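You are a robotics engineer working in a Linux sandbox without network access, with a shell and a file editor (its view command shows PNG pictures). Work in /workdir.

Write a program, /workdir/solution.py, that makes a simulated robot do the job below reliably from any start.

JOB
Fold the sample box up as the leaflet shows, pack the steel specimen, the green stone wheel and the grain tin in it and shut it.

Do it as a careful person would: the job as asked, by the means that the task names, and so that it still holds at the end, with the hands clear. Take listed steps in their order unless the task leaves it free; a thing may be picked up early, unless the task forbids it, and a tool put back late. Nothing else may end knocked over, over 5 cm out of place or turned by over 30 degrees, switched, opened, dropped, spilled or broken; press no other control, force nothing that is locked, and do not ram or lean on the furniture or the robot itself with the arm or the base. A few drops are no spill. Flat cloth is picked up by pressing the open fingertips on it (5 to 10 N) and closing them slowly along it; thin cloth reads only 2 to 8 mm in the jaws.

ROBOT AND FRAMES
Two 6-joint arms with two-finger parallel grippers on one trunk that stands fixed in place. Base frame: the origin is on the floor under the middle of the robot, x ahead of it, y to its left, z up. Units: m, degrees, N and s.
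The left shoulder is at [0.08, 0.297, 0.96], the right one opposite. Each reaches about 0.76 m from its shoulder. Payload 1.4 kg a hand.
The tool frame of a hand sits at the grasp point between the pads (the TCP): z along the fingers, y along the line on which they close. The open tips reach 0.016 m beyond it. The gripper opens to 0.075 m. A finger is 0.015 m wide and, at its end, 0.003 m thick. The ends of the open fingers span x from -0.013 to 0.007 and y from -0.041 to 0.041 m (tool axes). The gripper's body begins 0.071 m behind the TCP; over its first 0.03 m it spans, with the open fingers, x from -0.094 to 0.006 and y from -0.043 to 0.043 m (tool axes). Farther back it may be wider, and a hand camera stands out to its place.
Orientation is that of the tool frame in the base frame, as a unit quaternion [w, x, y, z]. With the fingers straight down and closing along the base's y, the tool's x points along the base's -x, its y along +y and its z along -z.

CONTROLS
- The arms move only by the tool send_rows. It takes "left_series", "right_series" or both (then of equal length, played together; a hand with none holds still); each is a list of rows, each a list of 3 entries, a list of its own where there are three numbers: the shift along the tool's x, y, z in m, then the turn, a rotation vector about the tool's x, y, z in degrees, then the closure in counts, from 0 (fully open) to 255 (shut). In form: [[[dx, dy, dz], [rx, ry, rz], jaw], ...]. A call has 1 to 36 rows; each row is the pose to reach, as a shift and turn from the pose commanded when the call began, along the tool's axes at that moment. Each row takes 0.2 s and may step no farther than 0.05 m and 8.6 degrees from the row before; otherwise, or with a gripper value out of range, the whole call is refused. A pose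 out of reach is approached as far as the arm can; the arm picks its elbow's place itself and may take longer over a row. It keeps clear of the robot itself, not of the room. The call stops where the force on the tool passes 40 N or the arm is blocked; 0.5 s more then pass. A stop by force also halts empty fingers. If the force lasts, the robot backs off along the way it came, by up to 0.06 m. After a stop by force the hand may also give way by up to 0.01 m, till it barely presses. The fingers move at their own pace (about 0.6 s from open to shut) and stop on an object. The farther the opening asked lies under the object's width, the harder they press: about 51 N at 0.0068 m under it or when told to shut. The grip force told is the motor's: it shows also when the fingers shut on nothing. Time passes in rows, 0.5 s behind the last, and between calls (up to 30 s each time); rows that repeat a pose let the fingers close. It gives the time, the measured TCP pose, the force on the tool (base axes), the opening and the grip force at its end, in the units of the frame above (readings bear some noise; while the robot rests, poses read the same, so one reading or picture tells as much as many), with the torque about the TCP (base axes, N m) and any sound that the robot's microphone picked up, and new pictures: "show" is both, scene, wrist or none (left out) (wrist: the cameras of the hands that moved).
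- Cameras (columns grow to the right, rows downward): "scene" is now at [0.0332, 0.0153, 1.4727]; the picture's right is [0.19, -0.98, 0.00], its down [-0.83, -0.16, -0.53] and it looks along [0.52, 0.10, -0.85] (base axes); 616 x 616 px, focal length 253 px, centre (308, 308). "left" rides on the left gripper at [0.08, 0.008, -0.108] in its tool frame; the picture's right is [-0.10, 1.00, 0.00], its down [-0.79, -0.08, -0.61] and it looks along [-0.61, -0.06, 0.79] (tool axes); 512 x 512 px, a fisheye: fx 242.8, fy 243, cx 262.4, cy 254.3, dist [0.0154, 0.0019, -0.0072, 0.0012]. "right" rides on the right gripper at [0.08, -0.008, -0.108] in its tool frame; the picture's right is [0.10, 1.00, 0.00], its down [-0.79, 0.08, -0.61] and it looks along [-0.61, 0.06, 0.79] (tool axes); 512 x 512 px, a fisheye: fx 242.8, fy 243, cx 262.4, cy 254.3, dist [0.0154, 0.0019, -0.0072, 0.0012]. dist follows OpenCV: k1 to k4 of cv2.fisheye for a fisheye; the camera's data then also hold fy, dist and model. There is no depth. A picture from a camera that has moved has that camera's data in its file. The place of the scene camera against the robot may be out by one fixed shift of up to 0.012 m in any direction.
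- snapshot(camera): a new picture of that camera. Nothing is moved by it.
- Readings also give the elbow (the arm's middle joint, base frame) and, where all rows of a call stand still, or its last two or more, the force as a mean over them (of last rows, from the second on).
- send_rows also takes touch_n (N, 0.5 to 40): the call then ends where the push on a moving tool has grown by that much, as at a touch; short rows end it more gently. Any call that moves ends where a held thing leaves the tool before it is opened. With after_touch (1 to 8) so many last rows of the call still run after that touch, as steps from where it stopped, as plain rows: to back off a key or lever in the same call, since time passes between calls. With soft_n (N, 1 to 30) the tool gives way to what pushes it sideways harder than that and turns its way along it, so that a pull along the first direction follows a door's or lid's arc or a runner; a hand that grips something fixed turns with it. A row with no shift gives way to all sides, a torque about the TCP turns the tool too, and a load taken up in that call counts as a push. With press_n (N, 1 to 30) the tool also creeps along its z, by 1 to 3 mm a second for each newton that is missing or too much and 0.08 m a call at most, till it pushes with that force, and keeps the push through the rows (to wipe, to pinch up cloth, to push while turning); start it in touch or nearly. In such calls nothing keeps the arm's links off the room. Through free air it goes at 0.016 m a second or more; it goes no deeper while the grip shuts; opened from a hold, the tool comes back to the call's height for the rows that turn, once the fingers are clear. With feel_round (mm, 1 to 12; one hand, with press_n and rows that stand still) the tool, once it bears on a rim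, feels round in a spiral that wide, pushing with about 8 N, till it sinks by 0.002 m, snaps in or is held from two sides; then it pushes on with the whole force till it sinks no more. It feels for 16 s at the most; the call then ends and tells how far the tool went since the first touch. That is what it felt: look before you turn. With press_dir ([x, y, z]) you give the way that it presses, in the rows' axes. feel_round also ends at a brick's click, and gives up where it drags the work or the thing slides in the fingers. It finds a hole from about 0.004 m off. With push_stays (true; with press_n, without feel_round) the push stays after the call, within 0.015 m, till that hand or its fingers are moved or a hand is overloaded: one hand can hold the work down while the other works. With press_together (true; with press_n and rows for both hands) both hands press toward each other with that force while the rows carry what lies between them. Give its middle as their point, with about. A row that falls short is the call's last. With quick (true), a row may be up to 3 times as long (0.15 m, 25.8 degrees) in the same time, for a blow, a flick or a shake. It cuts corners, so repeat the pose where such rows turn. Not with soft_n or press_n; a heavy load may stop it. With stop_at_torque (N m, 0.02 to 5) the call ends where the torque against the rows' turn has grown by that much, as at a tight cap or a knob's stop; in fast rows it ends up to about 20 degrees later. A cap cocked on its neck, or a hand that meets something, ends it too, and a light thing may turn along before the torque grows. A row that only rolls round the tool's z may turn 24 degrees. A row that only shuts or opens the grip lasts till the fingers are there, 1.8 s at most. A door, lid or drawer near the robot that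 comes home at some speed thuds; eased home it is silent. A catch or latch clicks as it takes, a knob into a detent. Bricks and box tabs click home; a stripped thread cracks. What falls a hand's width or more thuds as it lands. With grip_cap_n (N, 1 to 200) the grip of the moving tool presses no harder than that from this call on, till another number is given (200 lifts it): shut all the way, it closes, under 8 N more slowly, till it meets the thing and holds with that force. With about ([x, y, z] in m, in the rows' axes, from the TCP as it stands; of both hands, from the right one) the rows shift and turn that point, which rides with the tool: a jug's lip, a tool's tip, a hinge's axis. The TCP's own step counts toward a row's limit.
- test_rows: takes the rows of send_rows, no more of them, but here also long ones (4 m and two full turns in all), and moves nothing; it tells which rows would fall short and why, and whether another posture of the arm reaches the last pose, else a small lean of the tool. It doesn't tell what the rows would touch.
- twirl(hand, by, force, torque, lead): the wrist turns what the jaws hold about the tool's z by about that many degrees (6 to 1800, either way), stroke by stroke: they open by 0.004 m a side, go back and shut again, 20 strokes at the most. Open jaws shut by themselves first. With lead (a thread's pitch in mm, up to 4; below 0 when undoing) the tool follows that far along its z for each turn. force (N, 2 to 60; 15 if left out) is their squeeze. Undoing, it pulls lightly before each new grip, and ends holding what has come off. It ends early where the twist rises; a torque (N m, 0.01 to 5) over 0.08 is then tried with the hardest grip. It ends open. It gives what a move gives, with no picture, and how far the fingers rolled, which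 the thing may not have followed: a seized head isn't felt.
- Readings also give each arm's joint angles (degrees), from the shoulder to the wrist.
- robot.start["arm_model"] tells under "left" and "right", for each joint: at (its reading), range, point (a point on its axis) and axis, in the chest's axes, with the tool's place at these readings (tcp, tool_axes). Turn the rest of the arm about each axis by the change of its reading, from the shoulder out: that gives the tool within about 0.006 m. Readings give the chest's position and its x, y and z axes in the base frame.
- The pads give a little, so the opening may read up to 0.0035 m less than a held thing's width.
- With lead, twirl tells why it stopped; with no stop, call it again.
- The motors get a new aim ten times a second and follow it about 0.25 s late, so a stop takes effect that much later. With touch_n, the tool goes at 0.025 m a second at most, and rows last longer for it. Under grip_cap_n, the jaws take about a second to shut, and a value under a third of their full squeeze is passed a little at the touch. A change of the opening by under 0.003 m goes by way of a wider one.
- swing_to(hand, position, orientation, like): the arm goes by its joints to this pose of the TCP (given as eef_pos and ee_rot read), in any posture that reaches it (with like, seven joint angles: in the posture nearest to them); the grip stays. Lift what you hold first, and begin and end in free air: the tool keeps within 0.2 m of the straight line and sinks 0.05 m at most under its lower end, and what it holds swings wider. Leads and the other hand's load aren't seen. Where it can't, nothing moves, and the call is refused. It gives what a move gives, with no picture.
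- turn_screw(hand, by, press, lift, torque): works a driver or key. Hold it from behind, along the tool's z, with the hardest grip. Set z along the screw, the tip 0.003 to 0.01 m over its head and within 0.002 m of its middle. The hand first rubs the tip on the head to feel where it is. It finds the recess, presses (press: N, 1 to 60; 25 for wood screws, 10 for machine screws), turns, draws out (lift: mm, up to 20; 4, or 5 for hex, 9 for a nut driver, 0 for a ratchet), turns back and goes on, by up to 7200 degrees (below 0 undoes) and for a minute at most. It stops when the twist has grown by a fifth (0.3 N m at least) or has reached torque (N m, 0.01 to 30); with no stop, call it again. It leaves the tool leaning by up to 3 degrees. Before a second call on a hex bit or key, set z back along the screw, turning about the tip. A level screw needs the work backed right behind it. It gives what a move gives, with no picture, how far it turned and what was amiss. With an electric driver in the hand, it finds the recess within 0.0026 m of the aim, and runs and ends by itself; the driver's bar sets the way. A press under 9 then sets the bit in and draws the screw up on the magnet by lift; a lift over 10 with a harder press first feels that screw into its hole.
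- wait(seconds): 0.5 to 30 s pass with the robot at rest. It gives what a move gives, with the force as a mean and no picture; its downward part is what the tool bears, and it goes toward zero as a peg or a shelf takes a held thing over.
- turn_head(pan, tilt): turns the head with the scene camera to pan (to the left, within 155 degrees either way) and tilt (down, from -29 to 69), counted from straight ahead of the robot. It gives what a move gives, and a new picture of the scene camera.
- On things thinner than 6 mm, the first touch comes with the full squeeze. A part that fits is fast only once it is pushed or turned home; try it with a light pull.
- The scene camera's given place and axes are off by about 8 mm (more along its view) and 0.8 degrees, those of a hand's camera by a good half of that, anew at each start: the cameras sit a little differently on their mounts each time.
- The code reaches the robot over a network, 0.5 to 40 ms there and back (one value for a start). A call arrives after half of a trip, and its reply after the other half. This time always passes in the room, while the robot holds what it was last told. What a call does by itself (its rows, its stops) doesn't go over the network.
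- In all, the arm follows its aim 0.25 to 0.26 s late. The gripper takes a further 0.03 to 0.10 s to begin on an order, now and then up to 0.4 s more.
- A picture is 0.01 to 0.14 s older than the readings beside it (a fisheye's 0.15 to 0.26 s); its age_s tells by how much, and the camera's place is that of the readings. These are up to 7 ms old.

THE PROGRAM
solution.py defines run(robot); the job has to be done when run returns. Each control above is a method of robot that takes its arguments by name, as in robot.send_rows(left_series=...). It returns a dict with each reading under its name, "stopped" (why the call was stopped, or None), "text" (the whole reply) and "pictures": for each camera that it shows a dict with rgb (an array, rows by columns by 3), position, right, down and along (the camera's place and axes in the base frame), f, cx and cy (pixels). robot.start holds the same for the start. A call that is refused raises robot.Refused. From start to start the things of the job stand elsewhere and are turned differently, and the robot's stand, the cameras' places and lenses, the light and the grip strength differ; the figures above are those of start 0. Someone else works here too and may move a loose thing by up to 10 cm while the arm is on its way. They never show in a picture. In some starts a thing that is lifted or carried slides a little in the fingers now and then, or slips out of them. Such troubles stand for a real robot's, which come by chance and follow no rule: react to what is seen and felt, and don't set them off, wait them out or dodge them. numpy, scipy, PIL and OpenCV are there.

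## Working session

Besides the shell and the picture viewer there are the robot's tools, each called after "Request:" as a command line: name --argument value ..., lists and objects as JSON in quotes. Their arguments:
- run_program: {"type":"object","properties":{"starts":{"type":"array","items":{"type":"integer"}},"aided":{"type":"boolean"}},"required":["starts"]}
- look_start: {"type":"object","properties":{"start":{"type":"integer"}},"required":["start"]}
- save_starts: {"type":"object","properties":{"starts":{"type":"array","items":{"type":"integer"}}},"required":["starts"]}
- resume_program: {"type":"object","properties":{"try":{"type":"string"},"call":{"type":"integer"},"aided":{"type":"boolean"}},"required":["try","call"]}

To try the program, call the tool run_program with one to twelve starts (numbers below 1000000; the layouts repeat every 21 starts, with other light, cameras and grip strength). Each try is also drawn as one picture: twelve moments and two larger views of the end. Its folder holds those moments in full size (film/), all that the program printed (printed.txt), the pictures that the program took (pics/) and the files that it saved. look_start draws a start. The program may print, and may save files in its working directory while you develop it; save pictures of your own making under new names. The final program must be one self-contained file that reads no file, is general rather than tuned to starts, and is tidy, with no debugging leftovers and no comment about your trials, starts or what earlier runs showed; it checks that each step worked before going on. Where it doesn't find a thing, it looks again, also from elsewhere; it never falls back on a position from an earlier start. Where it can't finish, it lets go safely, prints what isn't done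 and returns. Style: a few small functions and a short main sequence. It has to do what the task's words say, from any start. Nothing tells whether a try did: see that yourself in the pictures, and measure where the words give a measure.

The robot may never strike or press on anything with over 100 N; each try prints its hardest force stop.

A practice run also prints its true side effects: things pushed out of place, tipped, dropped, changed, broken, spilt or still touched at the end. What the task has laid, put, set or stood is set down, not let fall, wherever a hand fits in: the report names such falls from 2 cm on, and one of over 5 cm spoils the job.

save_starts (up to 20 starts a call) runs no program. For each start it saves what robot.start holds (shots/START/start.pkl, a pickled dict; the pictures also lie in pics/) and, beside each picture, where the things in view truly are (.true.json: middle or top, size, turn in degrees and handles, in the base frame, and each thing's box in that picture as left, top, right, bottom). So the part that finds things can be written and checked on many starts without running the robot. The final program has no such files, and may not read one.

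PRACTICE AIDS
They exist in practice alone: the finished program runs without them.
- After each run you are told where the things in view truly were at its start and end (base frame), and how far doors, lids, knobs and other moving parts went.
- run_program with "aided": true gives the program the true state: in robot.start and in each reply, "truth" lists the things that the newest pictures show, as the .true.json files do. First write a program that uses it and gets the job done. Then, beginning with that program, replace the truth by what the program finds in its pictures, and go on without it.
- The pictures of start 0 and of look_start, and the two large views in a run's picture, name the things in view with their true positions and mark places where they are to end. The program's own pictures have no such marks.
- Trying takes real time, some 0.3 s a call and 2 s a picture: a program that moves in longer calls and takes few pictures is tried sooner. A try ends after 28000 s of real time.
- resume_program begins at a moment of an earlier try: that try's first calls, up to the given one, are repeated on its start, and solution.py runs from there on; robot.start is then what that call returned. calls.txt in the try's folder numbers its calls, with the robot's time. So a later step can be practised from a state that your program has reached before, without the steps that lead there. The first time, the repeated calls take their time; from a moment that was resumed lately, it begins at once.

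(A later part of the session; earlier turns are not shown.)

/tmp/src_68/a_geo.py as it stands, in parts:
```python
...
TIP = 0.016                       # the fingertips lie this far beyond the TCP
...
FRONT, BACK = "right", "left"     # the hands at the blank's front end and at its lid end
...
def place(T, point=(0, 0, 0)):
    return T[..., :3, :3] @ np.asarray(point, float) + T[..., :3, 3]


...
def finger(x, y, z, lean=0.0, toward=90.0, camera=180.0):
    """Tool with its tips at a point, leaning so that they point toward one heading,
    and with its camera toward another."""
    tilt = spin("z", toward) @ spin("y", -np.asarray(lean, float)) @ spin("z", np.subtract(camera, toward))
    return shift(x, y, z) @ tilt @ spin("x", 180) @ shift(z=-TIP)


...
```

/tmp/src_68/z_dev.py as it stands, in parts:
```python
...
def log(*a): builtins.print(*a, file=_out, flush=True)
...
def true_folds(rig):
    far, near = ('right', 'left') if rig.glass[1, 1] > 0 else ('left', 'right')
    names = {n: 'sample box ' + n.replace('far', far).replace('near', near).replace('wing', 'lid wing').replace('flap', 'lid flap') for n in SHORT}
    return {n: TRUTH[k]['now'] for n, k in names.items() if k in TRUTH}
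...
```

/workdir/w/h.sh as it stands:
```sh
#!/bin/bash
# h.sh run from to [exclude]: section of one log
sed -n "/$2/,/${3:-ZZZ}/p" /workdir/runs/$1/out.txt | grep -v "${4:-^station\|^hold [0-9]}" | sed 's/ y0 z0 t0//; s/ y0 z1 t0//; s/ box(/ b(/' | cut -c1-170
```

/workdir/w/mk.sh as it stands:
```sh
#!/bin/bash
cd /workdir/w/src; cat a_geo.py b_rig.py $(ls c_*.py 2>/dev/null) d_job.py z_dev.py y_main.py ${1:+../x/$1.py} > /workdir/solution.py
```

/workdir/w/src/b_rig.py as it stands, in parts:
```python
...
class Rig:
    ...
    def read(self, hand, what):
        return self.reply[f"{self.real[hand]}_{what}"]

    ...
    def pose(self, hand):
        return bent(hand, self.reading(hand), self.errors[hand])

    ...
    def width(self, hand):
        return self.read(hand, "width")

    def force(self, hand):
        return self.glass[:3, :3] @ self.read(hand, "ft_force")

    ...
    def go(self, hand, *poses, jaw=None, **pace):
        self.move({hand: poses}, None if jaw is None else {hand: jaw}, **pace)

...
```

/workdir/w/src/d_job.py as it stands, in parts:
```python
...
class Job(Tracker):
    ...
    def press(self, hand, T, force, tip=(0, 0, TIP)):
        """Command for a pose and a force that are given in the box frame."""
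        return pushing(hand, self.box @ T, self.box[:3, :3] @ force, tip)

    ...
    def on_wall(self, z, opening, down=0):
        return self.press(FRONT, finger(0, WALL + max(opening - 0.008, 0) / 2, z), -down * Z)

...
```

Request:
run_program --starts '[0,1,2,5,6,7]' --aided true

```text
start 0: the program ran to its end; ended at 345 s after 201 calls; force stops 1, the hardest at 40 N; side effects: sample box front is still touched; sample box inner is still touched; picture: runs/069_start0/film.png
truly, at the start (base frame, m): sample box middle [0.495, 0.217, 0.741], turned 147.0 degrees; steel specimen middle [0.62, -0.164, 0.75], turned -50.0 degrees; sample box inside top [0.494, 0.215, 0.743], turned 147.0 degrees; green stone wheel middle [0.452, -0.206, 0.749], turned -73.0 degrees; grain tin middle [0.541, 0.446, 0.749], turned 117.0 degrees; sample box lid flap middle [0.349, -0.013, 0.741], turned to 0.0 degrees (shut 90.0, open 0.0); sample box right back ear middle [0.355, 0.193, 0.741], turned to 0.0 degrees (shut 90.0, open 0.0); sample box right side middle [0.406, 0.274, 0.741], turned to 0.0 degrees (shut 90.0, open 0.0); sample box right lid wing middle [0.313, 0.109, 0.741], turned to 0.0 degrees (shut 90.0, open 0.0); sample box lid middle [0.395, 0.06, 0.741], turned to -0.0 degrees (shut 90.0, open 0.0); sample box left lid wing middle [0.473, 0.006, 0.741], turned to 0.0 degrees (shut 90.0, open 0.0); sample box back wall middle [0.443, 0.136, 0.741], turned to -0.0 degrees (shut 90.0, open 0.0); sample box right front ear middle [0.458, 0.356, 0.741], turned to -0.0 degrees (shut 90.0, open 0.0); sample box front wall middle [0.546, 0.298, 0.741], turned to -0.0 degrees (shut 90.0, open 0.0); sample box wall top middle [0.561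, 0.321, 0.741], turned to -0.0 degrees (shut 90.0, open 0.0); sample box left back ear middle [0.533, 0.08, 0.741], turned to 0.0 degrees (shut 90.0, open 0.0)
truly, at the end (base frame, m): sample box middle [0.372, -0.106, 0.742], turned -174.0 degrees; steel specimen middle [0.62, -0.164, 0.75], turned -50.0 degrees; sample box inside top [0.373, -0.107, 0.743], turned -174.0 degrees; green stone wheel middle [0.425, -0.477, 0.749], turned -127.0 degrees; grain tin middle [0.541, 0.446, 0.749], turned 117.0 degrees; sample box front wall middle [0.364, -0.034, 0.766], turned to 89.5 degrees (shut 90.0, open 0.0); sample box inner wall middle [0.365, -0.041, 0.767], turned to 97.7 degrees (shut 90.0, open 0.0); sample box wall top middle [0.365, -0.038, 0.79], turned to 81.8 degrees (shut 90.0, open 0.0); sample box right front ear middle [0.312, -0.044, 0.766], turned to 89.6 degrees (shut 90.0, open 0.0); sample box left front ear middle [0.417, -0.032, 0.766], turned to 89.6 degrees (shut 90.0, open 0.0); sample box right back ear middle [0.325, -0.181, 0.766], turned to 87.2 degrees (shut 90.0, open 0.0); sample box back wall middle [0.383, -0.201, 0.741], turned to 0.0 degrees (shut 90.0, open 0.0); sample box right side middle [0.291, -0.115, 0.766], turned to 88.8 degrees (shut 90.0, open 0.0); sample box left back ear middle [0.434, -0.17, 0.766], turned to 85.4 degrees (shut 90.0, open 0.0); sample box left side middle [0.453, -0.097, 0.766], turned to 89.9 degrees (shut 90.0, open 0.0); sample box lid middle [0.393, -0.291, 0.741], turned to -0.0 degrees (shut 90.0, open 0.0)
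truly, parts that move: sample box lid flap turns from 90 (shut) to 0 (open) degrees: 0 at the start, 0 to 0.1 on the way, 0.1 at the end; sample box right back ear turns from 90 (shut) to 0 (open) degrees: 0 at the start, -28.2 to 151.4 on the way, 87.2 at the end; sample box right side turns from 90 (shut) to 0 (open) degrees: 0 at the start, 0 to 148.6 on the way, 88.8 at the end; sample box right lid wing turns from 90 (shut) to 0 (open) degrees: 0 at the start, 0 to 0.6 on the way, 0.5 at the end; sample box lid turns from 90 (shut) to 0 (open) degrees: -0 at the start, -0.1 to 5.8 on the way, -0 at the end; sample box left lid wing turns from 90 (shut) to 0 (open) degrees: 0 at the start, 0 to 0.4 on the way, 0.4 at the end; sample box back wall turns from 90 (shut) to 0 (open) degrees: -0 at the start, -0.8 to 6.2 on the way, 0 at the end; sample box right front ear turns from 90 (shut) to 0 (open) degrees: -0 at the start, -27.9 to 141.8 on the way, 89.6 at the end

start 1: the program ran to its end; ended at 394 s after 227 calls; force stops 0; side effects: sample box is still touched; sample box front is still touched; sample box inner is still touched; picture: runs/069_start1/film.png
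truly, at the start (base frame, m): sample box middle [0.327, 0.007, 0.741], turned 151.0 degrees; steel specimen middle [0.34, -0.325, 0.75], turned 123.0 degrees; sample box inside top [0.327, 0.005, 0.743], turned 151.0 degrees; green stone wheel middle [0.448, -0.263, 0.749], turned 102.0 degrees; grain tin middle [0.252, 0.206, 0.749], turned -16.0 degrees; sample box right side middle [0.235, 0.057, 0.741], turned to -0.0 degrees (shut 90.0, open 0.0); sample box left lid wing middle [0.321, -0.205, 0.741], turned to 0.0 degrees (shut 90.0, open 0.0); sample box right front ear middle [0.281, 0.143, 0.741], turned to -0.0 degrees (shut 90.0, open 0.0); sample box right back ear middle [0.189, -0.026, 0.741], turned to 0.0 degrees (shut 90.0, open 0.0); sample box lid middle [0.238, -0.157, 0.741], turned to -0.0 degrees (shut 90.0, open 0.0); sample box left back ear middle [0.375, -0.127, 0.741], turned to 0.0 degrees (shut 90.0, open 0.0); sample box front wall middle [0.373, 0.091, 0.741], turned to -0.0 degrees (shut 90.0, open 0.0); sample box back wall middle [0.282, -0.077, 0.741], turned to -0.0 degrees (shut 90.0, open 0.0); sample box lid flap middle [0.197, -0.232, 0.741], turned to 0.0 degrees (shut 90.0, open 0.0); sample box wall top middle [0.386, 0.115, 0.741], turned to -0.0 degrees (shut 90.0, open 0.0); sample box inner wall middle [0.399, 0.139, 0.741], turned to 0.0 degrees (shut 90.0, open 0.0)
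truly, at the end (base frame, m): sample box middle [0.344, -0.07, 0.741], turned -171.0 degrees; steel specimen middle [0.304, -0.474, 0.75], turned 136.0 degrees; sample box inside top [0.345, -0.071, 0.743], turned -171.0 degrees; green stone wheel middle [0.45, -0.471, 0.749], turned 54.0 degrees; sample box front wall middle [0.334, 0.001, 0.766], turned to 89.8 degrees (shut 90.0, open 0.0); sample box inner wall middle [0.335, -0.006, 0.768], turned to 108.9 degrees (shut 90.0, open 0.0); sample box wall top middle [0.334, -0.002, 0.791], turned to 69.6 degrees (shut 90.0, open 0.0); sample box left front ear middle [0.386, 0.006, 0.765], turned to 89.6 degrees (shut 90.0, open 0.0); sample box right front ear middle [0.282, -0.01, 0.765], turned to 89.6 degrees (shut 90.0, open 0.0); sample box right back ear middle [0.301, -0.147, 0.765], turned to 87.4 degrees (shut 90.0, open 0.0); sample box back wall middle [0.359, -0.164, 0.741], turned to 0.1 degrees (shut 90.0, open 0.0); sample box left back ear middle [0.409, -0.131, 0.765], turned to 85.7 degrees (shut 90.0, open 0.0); sample box right side middle [0.264, -0.082, 0.766], turned to 90.1 degrees (shut 90.0, open 0.0); sample box left side middle [0.425, -0.057, 0.766], turned to 90.3 degrees (shut 90.0, open 0.0); sample box lid middle [0.372, -0.254, 0.742], turned to -0.1 degrees (shut 90.0, open 0.0); sample box right lid wing middle [0.279, -0.271, 0.742], turned to 1.0 degrees (shut 90.0, open 0.0)
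truly, parts that move: sample box right side turns from 90 (shut) to 0 (open) degrees: -0 at the start, -0 to 151.1 on the way, 90.1 at the end; sample box left lid wing turns from 90 (shut) to 0 (open) degrees: 0 at the start, 0 to 0.6 on the way, 0.6 at the end; sample box right front ear turns from 90 (shut) to 0 (open) degrees: -0 at the start, -38.9 to 141.3 on the way, 89.6 at the end; sample box right back ear turns from 90 (shut) to 0 (open) degrees: 0 at the start, -39.4 to 152.1 on the way, 87.4 at the end; sample box lid turns from 90 (shut) to 0 (open) degrees: -0 at the start, -0.2 to 4.2 on the way, -0.1 at the end; sample box left back ear turns from 90 (shut) to 0 (open) degrees: 0 at the start, -51.3 to 151.3 on the way, 85.7 at the end; sample box front wall turns from 90 (shut) to 0 (open) degrees: -0 at the start, -1.9 to 92.2 on the way, 89.8 at the end; sample box back wall turns from 90 (shut) to 0 (open) degrees: -0 at the start, -0.8 to 4.2 on the way, 0.1 at the end

start 2: the program ran to its end; ended at 807 s after 460 calls; force stops 0; side effects: none; picture: runs/069_start2/film.png
truly, at the start (base frame, m): sample box middle [0.444, 0.047, 0.741], turned -27.0 degrees; steel specimen middle [0.344, -0.19, 0.75], turned 116.0 degrees; sample box inside top [0.444, 0.049, 0.743], turned -27.0 degrees; green stone wheel middle [0.44, -0.276, 0.749], turned -58.0 degrees; grain tin middle [0.371, 0.327, 0.749], turned -88.0 degrees; sample box left side middle [0.349, 0.094, 0.741], turned to -0.0 degrees (shut 90.0, open 0.0); sample box left back ear middle [0.392, 0.179, 0.741], turned to 0.0 degrees (shut 90.0, open 0.0); sample box left front ear middle [0.306, 0.007, 0.741], turned to -0.0 degrees (shut 90.0, open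 0.0); sample box inner wall middle [0.376, -0.087, 0.741], turned to 0.0 degrees (shut 90.0, open 0.0); sample box left lid wing middle [0.443, 0.259, 0.741], turned to 0.0 degrees (shut 90.0, open 0.0); sample box wall top middle [0.388, -0.063, 0.741], turned to -0.0 degrees (shut 90.0, open 0.0); sample box back wall middle [0.486, 0.133, 0.741], turned to -0.0 degrees (shut 90.0, open 0.0); sample box front wall middle [0.401, -0.039, 0.741], turned to -0.0 degrees (shut 90.0, open 0.0); sample box lid middle [0.527, 0.214, 0.741], turned to 0.0 degrees (shut 90.0, open 0.0); sample box right front ear middle [0.494, -0.087, 0.741], turned to -0.0 degrees (shut 90.0, open 0.0); sample box right side middle [0.538, 0.0, 0.741], turned to -0.0 degrees (shut 90.0, open 0.0)
truly, at the end (base frame, m): sample box middle [0.388, -0.059, 0.741], turned -1.0 degrees; steel specimen middle [0.382, -0.026, 0.753], turned 179.0 degrees; sample box inside top [0.388, -0.057, 0.743], turned -1.0 degrees; green stone wheel middle [0.349, -0.073, 0.752], turned -20.0 degrees; grain tin middle [0.451, 0.67, 0.749], turned -75.0 degrees; sample box wall top middle [0.386, -0.127, 0.79], turned to 81.1 degrees (shut 90.0, open 0.0); sample box front wall middle [0.386, -0.131, 0.766], turned to 89.5 degrees (shut 90.0, open 0.0); sample box inner wall middle [0.386, -0.123, 0.767], turned to 97.9 degrees (shut 90.0, open 0.0); sample box left side middle [0.306, -0.057, 0.766], turned to 88.9 degrees (shut 90.0, open 0.0); sample box right side middle [0.469, -0.061, 0.766], turned to 88.9 degrees (shut 90.0, open 0.0)
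truly, parts that move: sample box left side turns from 90 (shut) to 0 (open) degrees: -0 at the start, -0 to 151.1 on the way, 88.9 at the end; sample box left back ear turns from 90 (shut) to 0 (open) degrees: 0 at the start, -39 to 151.4 on the way, 88.3 at the end; sample box left front ear turns from 90 (shut) to 0 (open) degrees: -0 at the start, -38.4 to 141.7 on the way, 89.6 at the end; sample box inner wall turns from 90 (shut) to 0 (open) degrees: 0 at the start, 0 to 110.1 on the way, 97.9 at the end; sample box left lid wing turns from 90 (shut) to 0 (open) degrees: 0 at the start, 0 to 153.4 on the way, 87.8 at the end; sample box wall top turns from 90 (shut) to 0 (open) degrees: -0 at the start, -0 to 97.6 on the way, 81.1 at the end; sample box back wall turns from 90 (shut) to 0 (open) degrees: -0 at the start, -5.6 to 81.7 on the way, 37.1 at the end; sample box front wall turns from 90 (shut) to 0 (open) degrees: -0 at the start, -1.6 to 91.8 on the way, 89.5 at the end

start 5: the program ran to its end; ended at 577 s after 324 calls; force stops 0; side effects: none; picture: runs/069_start5/film.png
truly, at the start (base frame, m): sample box middle [0.504, -0.049, 0.741], turned 20.0 degrees; steel specimen middle [0.304, -0.119, 0.75], turned -3.0 degrees; sample box inside top [0.504, -0.048, 0.743], turned 20.0 degrees; green stone wheel middle [0.35, -0.392, 0.749], turned 42.0 degrees; grain tin middle [0.539, 0.425, 0.749], turned 175.0 degrees; sample box left front ear middle [0.437, -0.177, 0.741], turned to -0.0 degrees (shut 90.0, open 0.0); sample box left side middle [0.405, -0.085, 0.741], turned to -0.0 degrees (shut 90.0, open 0.0); sample box left lid wing middle [0.351, 0.097, 0.741], turned to 0.0 degrees (shut 90.0, open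 0.0); sample box left back ear middle [0.373, 0.005, 0.741], turned to 0.0 degrees (shut 90.0, open 0.0); sample box front wall middle [0.536, -0.14, 0.741], turned to -0.0 degrees (shut 90.0, open 0.0); sample box wall top middle [0.545, -0.166, 0.741], turned to -0.0 degrees (shut 90.0, open 0.0); sample box inner wall middle [0.554, -0.191, 0.741], turned to 0.0 degrees (shut 90.0, open 0.0); sample box lid middle [0.442, 0.126, 0.741], turned to 0.0 degrees (shut 90.0, open 0.0); sample box lid flap middle [0.413, 0.207, 0.741], turned to 0.0 degrees (shut 90.0, open 0.0); sample box back wall middle [0.472, 0.041, 0.741], turned to -0.0 degrees (shut 90.0, open 0.0); sample box right lid wing middle [0.531, 0.161, 0.741], turned to 0.0 degrees (shut 90.0, open 0.0)
truly, at the end (base frame, m): sample box middle [0.399, -0.053, 0.741], turned 6.0 degrees; steel specimen middle [0.391, -0.022, 0.753], turned 6.0 degrees; sample box inside top [0.399, -0.052, 0.743], turned 6.0 degrees; green stone wheel middle [0.363, -0.07, 0.752], turned 115.0 degrees; grain tin middle [0.438, -0.06, 0.752], turned 144.0 degrees; sample box left front ear middle [0.355, -0.127, 0.766], turned to 89.6 degrees (shut 90.0, open 0.0); sample box wall top middle [0.407, -0.121, 0.79], turned to 82.5 degrees (shut 90.0, open 0.0); sample box front wall middle [0.407, -0.125, 0.766], turned to 89.4 degrees (shut 90.0, open 0.0); sample box inner wall middle [0.406, -0.118, 0.767], turned to 96.6 degrees (shut 90.0, open 0.0); sample box left side middle [0.318, -0.063, 0.766], turned to 89.7 degrees (shut 90.0, open 0.0); sample box left lid wing middle [0.321, -0.057, 0.769], turned to 87.8 degrees (shut 90.0, open 0.0); sample box lid middle [0.398, -0.046, 0.787], turned to 94.2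 degrees (shut 90.0, open 0.0); sample box back wall middle [0.391, 0.019, 0.766], turned to 87.5 degrees (shut 90.0, open 0.0); sample box left back ear middle [0.337, 0.009, 0.766], turned to 89.4 degrees (shut 90.0, open 0.0); sample box right lid wing middle [0.475, -0.04, 0.769], turned to 90.0 degrees (shut 90.0, open 0.0); sample box right side middle [0.48, -0.044, 0.766], turned to 89.7 degrees (shut 90.0, open 0.0)
truly, parts that move: sample box left front ear turns from 90 (shut) to 0 (open) degrees: -0 at the start, -35.3 to 141.3 on the way, 89.6 at the end; sample box left side turns from 90 (shut) to 0 (open) degrees: -0 at the start, -0 to 150.3 on the way, 89.7 at the end; sample box left lid wing turns from 90 (shut) to 0 (open) degrees: 0 at the start, 0 to 153.2 on the way, 87.8 at the end; sample box left back ear turns from 90 (shut) to 0 (open) degrees: 0 at the start, -35.8 to 151.3 on the way, 89.4 at the end; sample box front wall turns from 90 (shut) to 0 (open) degrees: -0 at the start, -1.6 to 92.2 on the way, 89.4 at the end; sample box wall top turns from 90 (shut) to 0 (open) degrees: -0 at the start, -0 to 97.4 on the way, 82.5 at the end; sample box inner wall turns from 90 (shut) to 0 (open) degrees: 0 at the start, 0 to 108.9 on the way, 96.6 at the end; sample box lid turns from 90 (shut) to 0 (open) degrees: 0 at the start, -6.1 to 94.2 on the way, 94.2 at the end

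start 6: the program ran to its end; ended at 402 s after 228 calls; force stops 0; side effects: sample box is still touched; sample box roll is still touched; sample box inner is still touched; picture: runs/069_start6/film.png
truly, at the start (base frame, m): sample box middle [0.297, 0.083, 0.741], turned 23.0 degrees; steel specimen middle [0.54, -0.217, 0.75], turned -163.0 degrees; sample box inside top [0.297, 0.084, 0.743], turned 23.0 degrees; green stone wheel middle [0.253, -0.175, 0.749], turned 154.0 degrees; grain tin middle [0.255, 0.413, 0.749], turned -164.0 degrees; sample box right back ear middle [0.358, 0.211, 0.741], turned to 0.0 degrees (shut 90.0, open 0.0); sample box left front ear middle [0.238, -0.048, 0.741], turned to -0.0 degrees (shut 90.0, open 0.0); sample box right lid wing middle [0.312, 0.294, 0.741], turned to 0.0 degrees (shut 90.0, open 0.0); sample box back wall middle [0.26, 0.171, 0.741], turned to -0.0 degrees (shut 90.0, open 0.0); sample box wall top middle [0.345, -0.031, 0.741], turned to -0.0 degrees (shut 90.0, open 0.0); sample box inner wall middle [0.356, -0.056, 0.741], turned to 0.0 degrees (shut 90.0, open 0.0); sample box right side middle [0.395, 0.123, 0.741], turned to -0.0 degrees (shut 90.0, open 0.0); sample box front wall middle [0.335, -0.006, 0.741], turned to -0.0 degrees (shut 90.0, open 0.0); sample box lid middle [0.225, 0.254, 0.741], turned to 0.0 degrees (shut 90.0, open 0.0); sample box left side middle [0.2, 0.042, 0.741], turned to -0.0 degrees (shut 90.0, open 0.0); sample box lid flap middle [0.192, 0.334, 0.741], turned to 0.0 degrees (shut 90.0, open 0.0)
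truly, at the end (base frame, m): sample box middle [0.351, 0.1, 0.741], turned -9.0 degrees; steel specimen middle [0.561, -0.275, 0.75], turned 179.0 degrees; sample box inside top [0.351, 0.102, 0.743], turned -9.0 degrees; green stone wheel middle [0.268, -0.359, 0.749], turned 50.0 degrees; grain tin middle [0.289, 0.472, 0.749], turned -178.0 degrees; sample box wall top middle [0.34, 0.033, 0.79], turned to 79.2 degrees (shut 90.0, open 0.0); sample box inner wall middle [0.344, 0.06, 0.789], turned to 13.8 degrees (shut 90.0, open 0.0); sample box front wall middle [0.339, 0.03, 0.766], turned to 90.5 degrees (shut 90.0, open 0.0); sample box left back ear middle [0.307, 0.178, 0.766], turned to 86.8 degrees (shut 90.0, open 0.0); sample box back wall middle [0.365, 0.195, 0.741], turned to 0.1 degrees (shut 90.0, open 0.0); sample box right front ear middle [0.392, 0.025, 0.766], turned to 90.1 degrees (shut 90.0, open 0.0); sample box left front ear middle [0.288, 0.041, 0.766], turned to 90.1 degrees (shut 90.0, open 0.0); sample box right back ear middle [0.416, 0.163, 0.766], turned to 82.3 degrees (shut 90.0, open 0.0); sample box left side middle [0.27, 0.113, 0.766], turned to 88.8 degrees (shut 90.0, open 0.0); sample box right side middle [0.432, 0.088, 0.766], turned to 88.8 degrees (shut 90.0, open 0.0); sample box lid middle [0.379, 0.284, 0.742], turned to -0.1 degrees (shut 90.0, open 0.0)
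truly, parts that move: sample box right back ear turns from 90 (shut) to 0 (open) degrees: 0 at the start, -36.5 to 141.6 on the way, 82.3 at the end; sample box left front ear turns from 90 (shut) to 0 (open) degrees: -0 at the start, -36.6 to 141.7 on the way, 90.1 at the end; sample box right lid wing turns from 90 (shut) to 0 (open) degrees: 0 at the start, 0 to 1.1 on the way, 1.1 at the end; sample box back wall turns from 90 (shut) to 0 (open) degrees: -0 at the start, -0.8 to 4.5 on the way, 0.1 at the end; sample box wall top turns from 90 (shut) to 0 (open) degrees: -0 at the start, -0 to 79.6 on the way, 79.2 at the end; sample box inner wall turns from 90 (shut) to 0 (open) degrees: 0 at the start, 0 to 27.8 on the way, 13.8 at the end; sample box right side turns from 90 (shut) to 0 (open) degrees: -0 at the start, -0 to 150.6 on the way, 88.8 at the end; sample box front wall turns from 90 (shut) to 0 (open) degrees: -0 at the start, -3.2 to 93.9 on the way, 90.5 at the end

start 7: the program ran to its end; ended at 626 s after 341 calls; force stops 0; side effects: none; picture: runs/069_start7/film.png
truly, at the start (base frame, m): sample box middle [0.46, 0.174, 0.741], turned 136.0 degrees; steel specimen middle [0.338, -0.23, 0.75], turned -161.0 degrees; sample box inside top [0.459, 0.173, 0.743], turned 136.0 degrees; green stone wheel middle [0.549, -0.281, 0.749], turned 102.0 degrees; grain tin middle [0.404, 0.375, 0.749], turned -18.0 degrees; sample box right back ear middle [0.318, 0.178, 0.741], turned to 0.0 degrees (shut 90.0, open 0.0); sample box right side middle [0.384, 0.247, 0.741], turned to 0.0 degrees (shut 90.0, open 0.0); sample box lid flap middle [0.273, -0.023, 0.741], turned to 0.0 degrees (shut 90.0, open 0.0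); sample box right lid wing middle [0.261, 0.102, 0.741], turned to 0.0 degrees (shut 90.0, open 0.0); sample box right front ear middle [0.451, 0.317, 0.741], turned to -0.0 degrees (shut 90.0, open 0.0); sample box back wall middle [0.394, 0.104, 0.741], turned to -0.0 degrees (shut 90.0, open 0.0); sample box lid middle [0.332, 0.039, 0.741], turned to -0.0 degrees (shut 90.0, open 0.0); sample box left lid wing middle [0.399, -0.029, 0.741], turned to 0.0 degrees (shut 90.0, open 0.0); sample box front wall middle [0.527, 0.243, 0.741], turned to -0.0 degrees (shut 90.0, open 0.0); sample box wall top middle [0.545, 0.263, 0.741], turned to -0.0 degrees (shut 90.0, open 0.0); sample box inner wall middle [0.564, 0.282, 0.741], turned to 0.0 degrees (shut 90.0, open 0.0)
truly, at the end (base frame, m): sample box wall top middle [0.356, 0.133, 0.79], turned to 79.5 degrees (shut 90.0, open 0.0); sample box front wall middle [0.356, 0.137, 0.766], turned to 89.5 degrees (shut 90.0, open 0.0); sample box inner wall middle [0.357, 0.13, 0.767], turned to 99.5 degrees (shut 90.0, open 0.0); sample box lid flap middle [0.357, 0.125, 0.766], turned to 85.5 degrees (shut 90.0, open 0.0); sample box lid middle [0.364, 0.058, 0.788], turned to 94.2 degrees (shut 90.0, open 0.0); sample box right side middle [0.282, 0.057, 0.766], turned to 89.7 degrees (shut 90.0, open 0.0); sample box right lid wing middle [0.286, 0.053, 0.769], turned to 87.8 degrees (shut 90.0, open 0.0); sample box left side middle [0.444, 0.073, 0.766], turned to 89.7 degrees (shut 90.0, open 0.0); sample box right back ear middle [0.316, -0.008, 0.766], turned to 89.4 degrees (shut 90.0, open 0.0); sample box back wall middle [0.37, -0.007, 0.766], turned to 87.5 degrees (shut 90.0, open 0.0)
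truly, parts that move: sample box right back ear turns from 90 (shut) to 0 (open) degrees: 0 at the start, -34.3 to 152 on the way, 89.4 at the end; sample box right side turns from 90 (shut) to 0 (open) degrees: 0 at the start, 0 to 149.9 on the way, 89.7 at the end; sample box lid flap turns from 90 (shut) to 0 (open) degrees: 0 at the start, 0 to 113.6 on the way, 85.5 at the end; sample box right lid wing turns from 90 (shut) to 0 (open) degrees: 0 at the start, 0 to 152.2 on the way, 87.8 at the end; sample box right front ear turns from 90 (shut) to 0 (open) degrees: -0 at the start, -33.8 to 141.2 on the way, 89.6 at the end; sample box back wall turns from 90 (shut) to 0 (open) degrees: -0 at the start, -6.6 to 90.5 on the way, 87.5 at the end; sample box lid turns from 90 (shut) to 0 (open) degrees: -0 at the start, -4.6 to 94.2 on the way, 94.2 at the end; sample box left lid wing turns from 90 (shut) to 0 (open) degrees: 0 at the start, 0 to 155.9 on the way, 89.4 at the end
```

```bash
cd /workdir/w; for i in 0 1 5 7 2; do echo "### $i"; ./h.sh 069_start$i '==== seat' '==== far wing' | cut -c1-125; done; ./h.sh 069_start6 '==== roll' 
```

```text
### 0
==== seat (call 180)
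deep   t=320 r (0 -53 7.0) F(-1.1 -0.7 0.6) w=33.7 g=1 b(0 2) T=96 I=55 
   FAULT stopped in row 3 (left hand): the held thing left the tool; the comman [] of 3
shut   t=322 r (1 -59 8.4) F(0.4 -0.2 0.1) w=20.4 g=0 b(1 2) F=90 T=70 I=106 
shut   t=323 r (1 -61 7.3) F(0.7 0.7 0.2) w=15.7 g=0 b(1 2) 
up     t=324 r (0 -63 16.9) F(0.9 0.6 0.2) w=15.7 g=0 b(1 2) 
snug   t=325 r (0 -63 16.7) F(0.9 0.9 -1.2) w=11.5 g=6 b(1 2) 
slide  t=327 r (0 -64 8.6) F(-0.4 -0.4 10.6) w=11.6 g=6 b(1 2) 
up     t=329 r (-1 -65 17.1) F(0.8 -1.1 -0.9) w=14.2 g=1 b(1 2) I=107 
snug   t=330 r (-1 -64 17.2) F(1.2 1.0 -0.1) w=10.5 g=7 b(1 2) I=108 
slide  t=333 r (0 -65 8.5) F(-0.5 0.4 9.7) w=10.5 g=6 b(1 2) 
up     t=335 r (-1 -64 17.5) F(-1.1 -0.3 -0.8) w=14.4 g=0 b(1 2) T=76 I=103 
   FAULT stopped in row 3 (left hand): the held thing left the tool; the comman [] of 3
snug   t=337 r (-1 -65 19.1) F(-1.9 -1.8 -0.7) w=8.6 g=28 b(1 2) I=104 
slide  t=340 r (0 -65 16.0) F(-0.7 -0.3 16.5) w=8.6 g=28 b(1 2) 
up     t=342 r (-2 -65 18.5) F(-1.2 -1.1 -0.1) w=14.8 g=0 b(1 2) T=77 I=102 
snug   t=344 r (-2 -64 18.4) F(-0.8 -0.6 -1.3) w=10.2 g=1 b(1 2) T=80 I=100 
   SOUND heard: click, click ['heard']
   FAULT stopped in row 6 (left hand): the force on the tool passed its limit a [] of 8
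TROUBLE stopped in row 6 (left hand): the force on the tool passed its limit at 40 N (the readings are from after the stop); 
### 1
==== seat (call 204)
deep   t=365 r (1 -54 2.6) F(-0.7 -0.2 0.6) w=30.2 g=3 b(4 2) y-1 z0 t0 F=88 T=96 I=57 
   FAULT stopped in row 3 (left hand): the held thing left the tool; the comman [] of 3
   FAULT stopped in row 1 (left hand): the held thing left the tool; the comman [] of 3
shut   t=369 r (0 -63 4.5) F(0.5 -1.0 -0.3) w=20.0 g=0 b(5 2) y-1 z0 t0 T=70 I=106 
shut   t=370 r (0 -63 5.2) F(1.0 0.2 0.8) w=14.8 g=0 b(5 2) y-1 z0 t0 
up     t=372 r (0 -64 16.8) F(0.6 -0.2 -0.0) w=14.8 g=0 b(5 2) y-1 z0 t0 
snug   t=373 r (0 -64 17.0) F(0.0 1.3 -0.3) w=11.4 g=6 b(6 1) y-1 z0 t0 
slide  t=375 r (0 -64 9.4) F(-0.1 0.8 11.5) w=11.2 g=8 b(6 1) y-1 z0 t0 
up     t=377 r (-1 -65 16.9) F(-0.4 -0.3 0.0) w=15.2 g=0 b(6 1) y-1 z0 t0 
snug   t=378 r (0 -65 17.0) F(0.2 0.4 0.3) w=10.0 g=9 b(6 1) y-1 z0 t0 I=108 
slide  t=380 r (0 -65 12.0) F(-0.3 -1.4 13.3) w=10.2 g=10 b(6 1) y-1 z0 t0 
up     t=382 r (-2 -66 18.0) F(-0.2 -0.5 -0.9) w=15.2 g=0 b(6 1) y-1 z0 t0 
snug   t=383 r (-1 -65 18.2) F(0.6 0.8 0.1) w=9.7 g=8 b(6 0) y-1 z0 t0 I=109 
slide  t=385 r (0 -66 12.1) F(-0.5 -1.2 12.1) w=9.8 g=10 b(6 0) y-1 z0 t0 
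up     t=387 r (-2 -65 18.8) F(-0.7 -0.5 -0.2) w=14.7 g=0 b(6 0) y-1 z0 t0 
snug   t=389 r (-2 -65 19.5) F(2.0 2.2 -1.1) w=8.8 g=28 b(6 0) y-1 z0 t0 T=66 I=114 
   FAULT stopped in row 1 (left hand): the held thing left the tool; the comman [] of 7
slide  t=392 r (2 -67 1.1) F(-0.9 0.7 10.3) w=10.6 g=7 b(5 -1) y-1 z0 t0 T=70 I=109 
TROUBLE the tabs do not click home ['line 1428, in seat']
### 5
==== seat (call 196)
deep   t=346 r (0 -55 5.7) F(0.7 0.3 0.9) w=30.5 g=2 b(-1 -1) y1 z0 t0 T=96 I=57 
   FAULT stopped in row 3 (right hand): the held thing left the tool; the comma [] of 3
   FAULT stopped in row 2 (right hand): the held thing left the tool; the comma [] of 3
shut   t=350 r (0 -59 6.2) F(-0.6 0.1 1.3) w=23.2 g=1 b(-1 0) T=80 I=84 
   FAULT stopped in row 3 (right hand): the held thing left the tool; the comma [] of 3
shut   t=353 r (0 -63 6.4) F(-1.9 -0.4 -0.1) w=14.7 g=1 b(-1 -1) T=71 I=102 
up     t=354 r (0 -63 10.8) F(1.1 -0.2 0.2) w=14.7 g=1 b(-1 0) 
snug   t=356 r (0 -65 11.6) F(-0.4 -0.0 -3.3) w=10.6 g=2 b(-1 -1) T=70 I=109 
slide  t=358 r (0 -65 3.7) F(-0.3 0.8 10.5) w=10.7 g=3 b(-1 -1) 
up     t=360 r (-1 -65 18.9) F(0.4 -0.1 -1.7) w=14.6 g=0 b(-1 -1) 
   FAULT stopped in row 3 (right hand): the held thing left the tool; the comma [] of 3
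snug   t=363 r (0 -65 21.5) F(1.0 0.6 -0.1) w=9.8 g=2 b(0 1) T=76 I=104 
   SOUND heard: click, click ['heard']
slide  t=365 r (1 -65 3.5) F(-0.2 0.2 12.3) w=9.7 g=1 b(0 1) T=83 I=97 
wall   t=370 r (0 -65 16.5) F(1.0 1.2 -1.3) w=8.6 g=52 b(0 1) 
==== far wing (call 216)
### 7
==== seat (call 212)
deep   t=383 r (0 -60 1.3) F(-0.1 -1.3 -0.2) w=30.2 g=2 b(3 -1) y1 z0 t0 S=90 s=90 Ef=91 ef=90 T=97 I=56 
   FAULT stopped in row 3 (left hand): the held thing left the tool; the comman [] of 3
shut   t=386 r (0 -64 4.2) F(0.8 0.7 -0.5) w=20.6 g=0 b(4 -1) y1 z0 t0 T=70 I=107 
shut   t=387 r (0 -67 4.3) F(0.4 -0.2 -0.4) w=15.7 g=0 b(4 -1) y1 z0 t0 
up     t=388 r (0 -68 18.3) F(-0.6 0.8 -0.9) w=15.7 g=0 b(4 -1) y1 z0 t0 
snug   t=389 r (0 -69 18.2) F(0.4 -0.2 0.1) w=11.0 g=3 b(4 -1) y1 z0 t0 
slide  t=391 r (1 -71 0.3) F(0.1 0.8 7.0) w=11.2 g=5 b(4 -1) y1 z0 t0 
up     t=393 r (0 -68 18.2) F(-2.6 -1.2 1.1) w=15.1 g=0 b(4 -1) y1 z0 t0 
snug   t=395 r (1 -71 18.9) F(0.4 -1.2 -1.2) w=9.4 g=25 b(3 -1) y1 z0 t0 T=75 I=106 
slide  t=398 r (0 -72 -1.2) F(0.1 -0.5 9.5) w=9.5 g=1 b(3 -1) y1 z0 t0 T=78 I=102 
up     t=400 r (0 -68 16.3) F(-0.7 -1.7 -0.9) w=14.8 g=0 b(3 -1) y1 z0 t0 I=101 
snug   t=401 r (0 -70 16.4) F(-0.4 0.5 0.5) w=9.3 g=9 b(3 -1) y1 z0 t0 
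   SOUND heard: click, click ['heard']
slide  t=403 r (0 -72 6.9) F(0.1 0.4 10.2) w=9.3 g=8 b(3 -1) y1 z0 t0 T=81 I=100 
wall   t=407 r (0 -71 19.2) F(-0.0 -0.7 -0.0) w=8.6 g=56 b(4 -1) y1 z0 t0 
==== far wing (call 233)
### 2
==== seat (call 195)
deep   t=350 r (0 -56 4.9) F(-0.2 0.1 1.0) w=29.7 g=2 b(-3 -1) I=58 
   FAULT stopped in row 3 (right hand): the held thing left the tool; the comma [] of 3
shut   t=353 r (0 -61 6.2) F(1.2 1.3 -2.2) w=20.3 g=2 b(-3 -1) T=75 I=92 
shut   t=354 r (0 -65 5.6) F(1.1 1.3 0.7) w=15.0 g=0 b(-3 -1) T=70 I=106 
up     t=355 r (0 -66 17.1) F(-0.5 0.6 0.3) w=15.0 g=0 b(-3 -1) 
snug   t=356 r (0 -66 17.1) F(0.8 -0.1 0.2) w=11.3 g=7 b(-3 -1) I=107 
slide  t=358 r (1 -67 4.3) F(0.6 -0.2 8.4) w=11.2 g=6 b(-3 -1) I=108 
up     t=361 r (-1 -68 15.9) F(-0.7 -0.6 0.4) w=15.0 g=0 b(-3 -1) 
   FAULT stopped in row 3 (right hand): the held thing left the tool; the comma [] of 3
snug   t=363 r (0 -67 17.7) F(-1.6 -0.6 -1.9) w=9.5 g=12 b(-3 0) y1 z0 t0 I=110 
slide  t=366 r (1 -67 3.2) F(-0.1 -0.2 10.3) w=9.7 g=0 b(-3 0) y1 z0 t0 T=76 I=104 
up     t=368 r (-2 -67 16.8) F(-0.2 1.2 0.1) w=14.8 g=0 b(-3 0) y1 z0 t0 I=102 
snug   t=369 r (-1 -66 17.4) F(1.4 0.4 0.0) w=9.5 g=8 b(-3 -1) y1 z0 t0 T=77 I=103 
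   SOUND heard: click, click ['heard']
slide  t=371 r (0 -67 10.9) F(0.5 -0.4 12.1) w=9.5 g=8 b(-3 -1) y1 z0 t0 T=82 I=99 
wall   t=375 r (-2 -67 19.1) F(1.1 0.3 -0.4) w=8.6 g=52 b(-3 -1) y1 z0 t0 
==== far wing (call 217)
==== roll (call 192)
look194 r 180/30 d(0 -1 0|-0 0 -0) F:30/31 T:1/0 I:13/12 S:86/79 b(1 -2) 
roll   t=361 r (0 -129 37.4) F(-0.4 -0.4 1.1) w=20.2 g=0 b(1 -2) F=33 
roll   t=363 r (-1 -109 54.7) F(0.5 -0.7 -2.9) w=30.0 g=0 b(1 -2) Ef=78 F=54 T=2 
roll   t=364 r (-1 -88 66.1) F(-0.6 -1.7 0.9) w=40.0 g=0 b(1 -2) S=77 Ef=85 ef=86 F=73 T=3 I=14 
roll   t=365 r (0 -65 68.9) F(-0.2 -1.6 0.6) w=45.8 g=0 b(1 -2) Ef=91 ef=92 F=91 T=5 I=16 
roll   t=366 r (-1 -59 65.9) F(-0.5 -3.5 5.2) w=46.2 g=2 b(1 -2) Ef=103 ef=109 T=12 I=22 
roll   t=368 r (-1 -55 60.0) F(-0.6 -2.4 9.9) w=44.1 g=4 b(1 -2) s=80 Ef=107 ef=118 F=94 T=24 I=26 
roll   t=369 r (-1 -53 52.9) F(-0.2 0.7 11.1) w=42.5 g=4 b(1 -2) ef=109 T=46 I=27 
roll   t=370 r (-2 -53 52.0) F(-0.3 -2.1 14.0) w=42.5 g=4 b(1 -2) S=80 T=49 
wait   t=372 r (-1 -53 51.3) F(-0.8 -2.0 14.6) w=42.7 g=4 b(1 -2) Ef=111 T=53 I=26 
roll   t=373 r (-1 -51 51.2) F(-0.6 -7.3 18.6) w=34.8 g=1 b(1 -2) S=83 s=83 T=58 
roll   t=375 r (-1 -51 50.1) F(-0.2 -6.2 20.9) w=30.7 g=0 b(1 -2) T=62 
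roll   t=376 r (-1 -51 49.5) F(0.1 -4.6 22.6) w=30.3 g=0 b(1 -2) T=64 
==== seat (call 208)
deep   t=378 r (-1 -66 50.0) F(-0.6 -5.0 16.8) w=30.1 g=0 b(1 -2) S=86 s=86 T=68 I=23 
shut   t=379 r (0 -61 49.3) F(-0.1 -3.2 14.6) w=20.0 g=0 b(1 -2) T=71 
shut   t=380 r (0 -60 49.1) F(0.4 -2.8 16.2) w=15.9 g=6 b(1 -2) Ef=93 ef=94 F=91 T=73 I=22 
up     t=381 r (0 -60 50.2) F(1.5 -0.1 10.6) w=15.8 g=4 b(1 -2) 
snug   t=382 r (0 -61 50.2) F(0.1 -1.4 10.2) w=11.2 g=2 b(1 -2) T=75 I=19 
slide  t=385 r (-1 -62 46.8) F(0.7 -2.6 27.4) w=11.2 g=2 b(1 -2) T=76 
up     t=387 r (0 -60 50.1) F(-0.9 -2.0 8.1) w=15.3 g=0 b(1 -2) T=74 I=18 
snug   t=388 r (0 -61 50.2) F(1.0 -1.0 10.5) w=10.6 g=3 b(2 -2) T=75 
slide  t=390 r (0 -61 47.5) F(-0.3 -2.9 28.5) w=10.6 g=3 b(2 -2) T=77 I=16 
up     t=392 r (0 -59 50.2) F(-0.5 -3.5 10.2) w=14.7 g=0 b(2 -2) ef=91 T=76 
snug   t=393 r (0 -60 50.4) F(-0.4 -1.8 10.3) w=9.7 g=2 b(2 -2) 
slide  t=395 r (0 -61 47.6) F(-1.5 -2.2 27.0) w=9.5 g=2 b(2 -2) T=79 I=15 
up     t=398 r (0 -58 50.6) F(-0.9 -1.6 8.4) w=15.3 g=0 b(2 -2) S=89 Ef=90 T=76 
snug   t=399 r (0 -60 50.2) F(-0.3 -1.8 10.3) w=9.2 g=2 b(2 -2) T=77 
slide  t=401 r (0 -61 47.5) F(-0.8 -2.4 26.5) w=9.3 g=1 b(2 -2) s=89 T=80 
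TROUBLE the tabs do not click home ['line 1428, in seat']
```

```bash
cd /workdir/w; grep -h "RETRY\|FAULT\|FAILED\|TROUBLE\|refind" ../runs/069_start[2567]/out.txt | grep -v "left the tool" | cut -c1-200; ./h.sh 069_start2 '==== grain tin' | head -50 | cut -c1-150
```

```text
RETRY the grain tin could not be picked up
RETRY the grain tin could not be picked up
RETRY the grain tin could not be picked up
TROUBLE the grain tin could not be picked up ['line 1573, in persist', 'line 1047, in pack', 'line 982, in pick_up']
look085 l 104/44 d(5 4 -8|1 1 1) F:11/11 T:5/5 I:17/17 B:4/4 lid:4/3 FAILED box(6 8) y-1 z36 t12 Eb=1 F=11 T=5 I=17 B=4 lid=3 
RETRY the far side is not in the fingers
look105 l 88/44 d(0 1 -6|1 -1 1) F:11/12 T:5/5 I:17/16 B:4/4 lid:4/-0 FAILED box(3 3) y-1 z39 t12 Eb=1 F=12 T=5 I=16 B=4 
   FAULT None ["row 13 (row 13: the arm would meet the robot's body; short by 0.017 m and 2.0 degrees)"] of 13
TROUBLE the tabs do not click home ['line 1428, in seat']
==== grain tin (call 286)
transfer grain tin left lean 24 0 slack 22.0 18.0 to [ 0.427 -0.064  0.743]
fly right up 0.0 back 0.0 free 30.0
fly left up 0.0 back 0.0 free 30.0
good grain 1.00 at (0.417 0.481) off (-8 10)
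grip   t=515 l (24 540 16.3) F(0.9 1.1 1.5) w=0.3 g=40 b(1 1) y1 z0 t0 
lift   t=516 l (16 535 78.1) F(0.3 0.3 0.1) w=0.3 g=40 b(1 1) y1 z0 t0 
transfer grain tin left lean 24 0 slack 22.0 18.0 to [ 0.427 -0.064  0.743]
fly left up 0.0 back 0.0 free 30.0
good grain 1.00 at (0.432 0.494) off (-7 8)
grip   t=523 l (35 552 16.1) F(-0.0 0.8 2.6) w=0.0 g=34 b(1 1) y1 z0 t0 
lift   t=525 l (31 548 78.0) F(0.3 0.7 -0.5) w=0.0 g=34 b(1 1) y1 z0 t0 
transfer grain tin left lean 24 0 slack 22.0 18.0 to [ 0.427 -0.064  0.743]
fly left up 0.0 back 0.0 free 30.0
good grain 1.00 at (0.443 0.508) off (-8 7)
transfer grain tin left lean 24 0 slack 22.0 18.0 to [ 0.427 -0.064  0.743]
fly left up 0.0 back 0.0 free 30.0
good grain 1.00 at (0.443 0.510) off (-7 10)
grip   t=535 l (43 566 13.0) F(-0.6 -0.8 0.7) w=0.0 g=38 b(1 1) y1 z0 t0 
lift   t=536 l (43 565 76.4) F(0.4 0.3 -1.1) w=0.0 g=38 b(1 1) y1 z0 t0 
transfer grain tin left lean 24 0 slack 22.0 18.0 to [ 0.427 -0.064  0.743]
fly left up 0.0 back 0.0 free 30.0
good grain 1.00 at (0.457 0.526) off (-7 7)
transfer grain tin left lean 24 0 slack 22.0 18.0 to [ 0.427 -0.064  0.743]
fly left up 0.0 back 0.0 free 30.0
good grain 1.00 at (0.456 0.529) off (-7 10)
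grip   t=547 l (59 587 17.0) F(0.8 -1.5 0.3) w=0.0 g=39 b(1 1) y1 z0 t0 
lift   t=548 l (56 584 78.6) F(0.5 0.4 -0.1) w=0.0 g=39 b(1 1) y1 z0 t0 
transfer grain tin left lean 24 0 slack 22.0 18.0 to [ 0.427 -0.064  0.743]
fly left up 0.0 back 0.0 free 30.0
good grain 1.00 at (0.459 0.542) off (-7 8)
grip   t=555 l (61 598 13.2) F(-0.1 0.7 -0.7) w=0.0 g=40 b(1 1) y1 z0 t0 
lift   t=556 l (57 595 76.6) F(0.7 0.5 -0.7) w=0.0 g=39 b(1 1) y1 z0 t0 
transfer grain tin left lean 24 0 slack 22.0 18.0 to [ 0.427 -0.064  0.743]
fly left up 0.0 back 0.0 free 30.0
good grain 1.00 at (0.475 0.554) off (-8 8)
RETRY the grain tin could not be picked up
fly left up 0.0 back 0.0 free 30.0
box again [ 0.389 -0.048  0.74 ] 0.6767428813245742
fly right up 0.0 back 0.0 free 30.0
fly left up 0.0 back 0.0 free 30.0
good grain 0.80 at (0.490 0.563) off (6 17)
transfer grain tin left lean 12 0 slack 22.0 17.0 to [ 0.422 -0.061  0.743]
fly right up 0.0 back 0.0 free 30.0
fly left up 0.0 back 0.0 free 30.0
good grain 1.00 at (0.477 0.556) off (-6 10)
grip   t=591 l (71 609 14.8) F(0.8 0.2 3.0) w=0.0 g=38 b(6 -3) y2 z0 t0 
lift   t=592 l (68 606 77.3) F(-0.2 -0.9 -0.5) w=0.0 g=38 b(6 -3) y2 z0 t0 
transfer grain tin left lean 12 0 slack 22.0 17.0 to [ 0.422 -0.061  0.743]
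fly left up 0.0 back 0.0 free 30.0
```

```bash
cd /workdir/w; cat > x/5.py <<'E'
def fine(j, tag):
    f = true_folds(j.rig); rig = j.rig
    log(f"{tag:8s} y=%.1f z=%.1f" % tuple(1000 * place(inv(j.box) @ rig.pose(FRONT), (0, 0, TIP))[1:]), 'F(%.0f %.0f)' % tuple((rig.force(FRONT) @ j.box[:3, :3])[1:]), f"w={rig.width(FRONT) * 1000:.1f} g={rig.read(FRONT, 'grip_force'):.0f}",
        'F=%.1f T=%.1f I=%.1f sum=%.1f' % (f['front wall'], f['wall top'], f['inner wall'], f['front wall'] + f['wall top'] + f['inner wall'] - 90), rig.clicks)
def exp(j):
    rig = j.rig
    rig.go(FRONT, j.on_wall(0.006, 0.03, 8), j.on_wall(0.006, 0.03, 2), rest=1); fine(j, 'deep')
    for o in (20, 15, 12, 9, 13, 8, 13, 6, 13, 3, 13, 0, 13):
        rig.go(FRONT, j.on_wall(0.007, 0.01 if o < 14 else o / 1000), jaw=o / 1000, rest=3); fine(j, f'o={o}')
    rig.go(FRONT, j.on_wall(0.007, 0.02), j.on_wall(0.065, 0.02), jaw=0.025); fine(j, 'out')
    rig.go(FRONT, j.box @ finger(0, -0.065, 0.062), jaw=0, rest=2)
    for f in (3, 10, 18):
        rig.go(FRONT, j.press(FRONT, finger(0, -0.065, 0.052), -f * Z), rest=2, step=0.012); fine(j, f'top{f}')
STAGES = STAGES[:[n for n, _ in STAGES].index('seat')] + [('seat', exp)]
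E
./mk.sh 5
```

```text
(no output)
```

Request:
resume_program --try "069_start1" --call 204 --aided true

```text
start 1: the program ran to its end; ended at 397 s after 21 calls; force stops 0; side effects: sample box is still touched; sample box roll is still touched; picture: runs/070_start1/film.png
truly, at the start (base frame, m): sample box middle [0.327, 0.007, 0.741], turned 151.0 degrees; steel specimen middle [0.34, -0.325, 0.75], turned 123.0 degrees; sample box inside top [0.327, 0.005, 0.743], turned 151.0 degrees; green stone wheel middle [0.448, -0.263, 0.749], turned 102.0 degrees; grain tin middle [0.252, 0.206, 0.749], turned -16.0 degrees; sample box right side middle [0.235, 0.057, 0.741], turned to -0.0 degrees (shut 90.0, open 0.0); sample box left lid wing middle [0.321, -0.205, 0.741], turned to 0.0 degrees (shut 90.0, open 0.0); sample box right front ear middle [0.281, 0.143, 0.741], turned to -0.0 degrees (shut 90.0, open 0.0); sample box right back ear middle [0.189, -0.026, 0.741], turned to 0.0 degrees (shut 90.0, open 0.0); sample box lid middle [0.238, -0.157, 0.741], turned to -0.0 degrees (shut 90.0, open 0.0); sample box left back ear middle [0.375, -0.127, 0.741], turned to 0.0 degrees (shut 90.0, open 0.0); sample box front wall middle [0.373, 0.091, 0.741], turned to -0.0 degrees (shut 90.0, open 0.0); sample box back wall middle [0.282, -0.077, 0.741], turned to -0.0 degrees (shut 90.0, open 0.0); sample box lid flap middle [0.197, -0.232, 0.741], turned to 0.0 degrees (shut 90.0, open 0.0); sample box wall top middle [0.386, 0.115, 0.741], turned to -0.0 degrees (shut 90.0, open 0.0); sample box inner wall middle [0.399, 0.139, 0.741], turned to 0.0 degrees (shut 90.0, open 0.0)
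truly, at the end (base frame, m): sample box middle [0.345, -0.072, 0.741], turned -171.0 degrees; steel specimen middle [0.304, -0.474, 0.75], turned 136.0 degrees; sample box inside top [0.345, -0.074, 0.743], turned -171.0 degrees; green stone wheel middle [0.45, -0.471, 0.749], turned 54.0 degrees; grain tin middle [0.263, 0.366, 0.749], turned 91.0 degrees; sample box wall top middle [0.334, -0.005, 0.79], turned to 80.5 degrees (shut 90.0, open 0.0); sample box inner wall middle [0.335, -0.008, 0.767], turned to 98.6 degrees (shut 90.0, open 0.0); sample box front wall middle [0.334, -0.001, 0.766], turned to 89.5 degrees (shut 90.0, open 0.0); sample box right back ear middle [0.301, -0.149, 0.765], turned to 87.4 degrees (shut 90.0, open 0.0); sample box back wall middle [0.359, -0.167, 0.741], turned to 0.1 degrees (shut 90.0, open 0.0); sample box left front ear middle [0.386, 0.003, 0.765], turned to 89.6 degrees (shut 90.0, open 0.0); sample box right front ear middle [0.282, -0.013, 0.765], turned to 89.6 degrees (shut 90.0, open 0.0); sample box left back ear middle [0.409, -0.133, 0.765], turned to 85.7 degrees (shut 90.0, open 0.0); sample box right side middle [0.264, -0.085, 0.766], turned to 90.0 degrees (shut 90.0, open 0.0); sample box left side middle [0.425, -0.06, 0.766], turned to 90.4 degrees (shut 90.0, open 0.0); sample box lid middle [0.373, -0.256, 0.742], turned to -0.1 degrees (shut 90.0, open 0.0)
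truly, parts that move: sample box right side turns from 90 (shut) to 0 (open) degrees: -0 at the start, -0 to 151.1 on the way, 90 at the end; sample box left lid wing turns from 90 (shut) to 0 (open) degrees: 0 at the start, 0 to 0.6 on the way, 0.6 at the end; sample box right front ear turns from 90 (shut) to 0 (open) degrees: -0 at the start, -38.9 to 141.3 on the way, 89.6 at the end; sample box right back ear turns from 90 (shut) to 0 (open) degrees: 0 at the start, -39.4 to 152.1 on the way, 87.4 at the end; sample box lid turns from 90 (shut) to 0 (open) degrees: -0 at the start, -0.2 to 4.2 on the way, -0.1 at the end; sample box left back ear turns from 90 (shut) to 0 (open) degrees: 0 at the start, -51.3 to 151.3 on the way, 85.7 at the end; sample box front wall turns from 90 (shut) to 0 (open) degrees: -0 at the start, -1.9 to 92.2 on the way, 89.5 at the end; sample box back wall turns from 90 (shut) to 0 (open) degrees: -0 at the start, -0.8 to 4.2 on the way, 0.1 at the end
```

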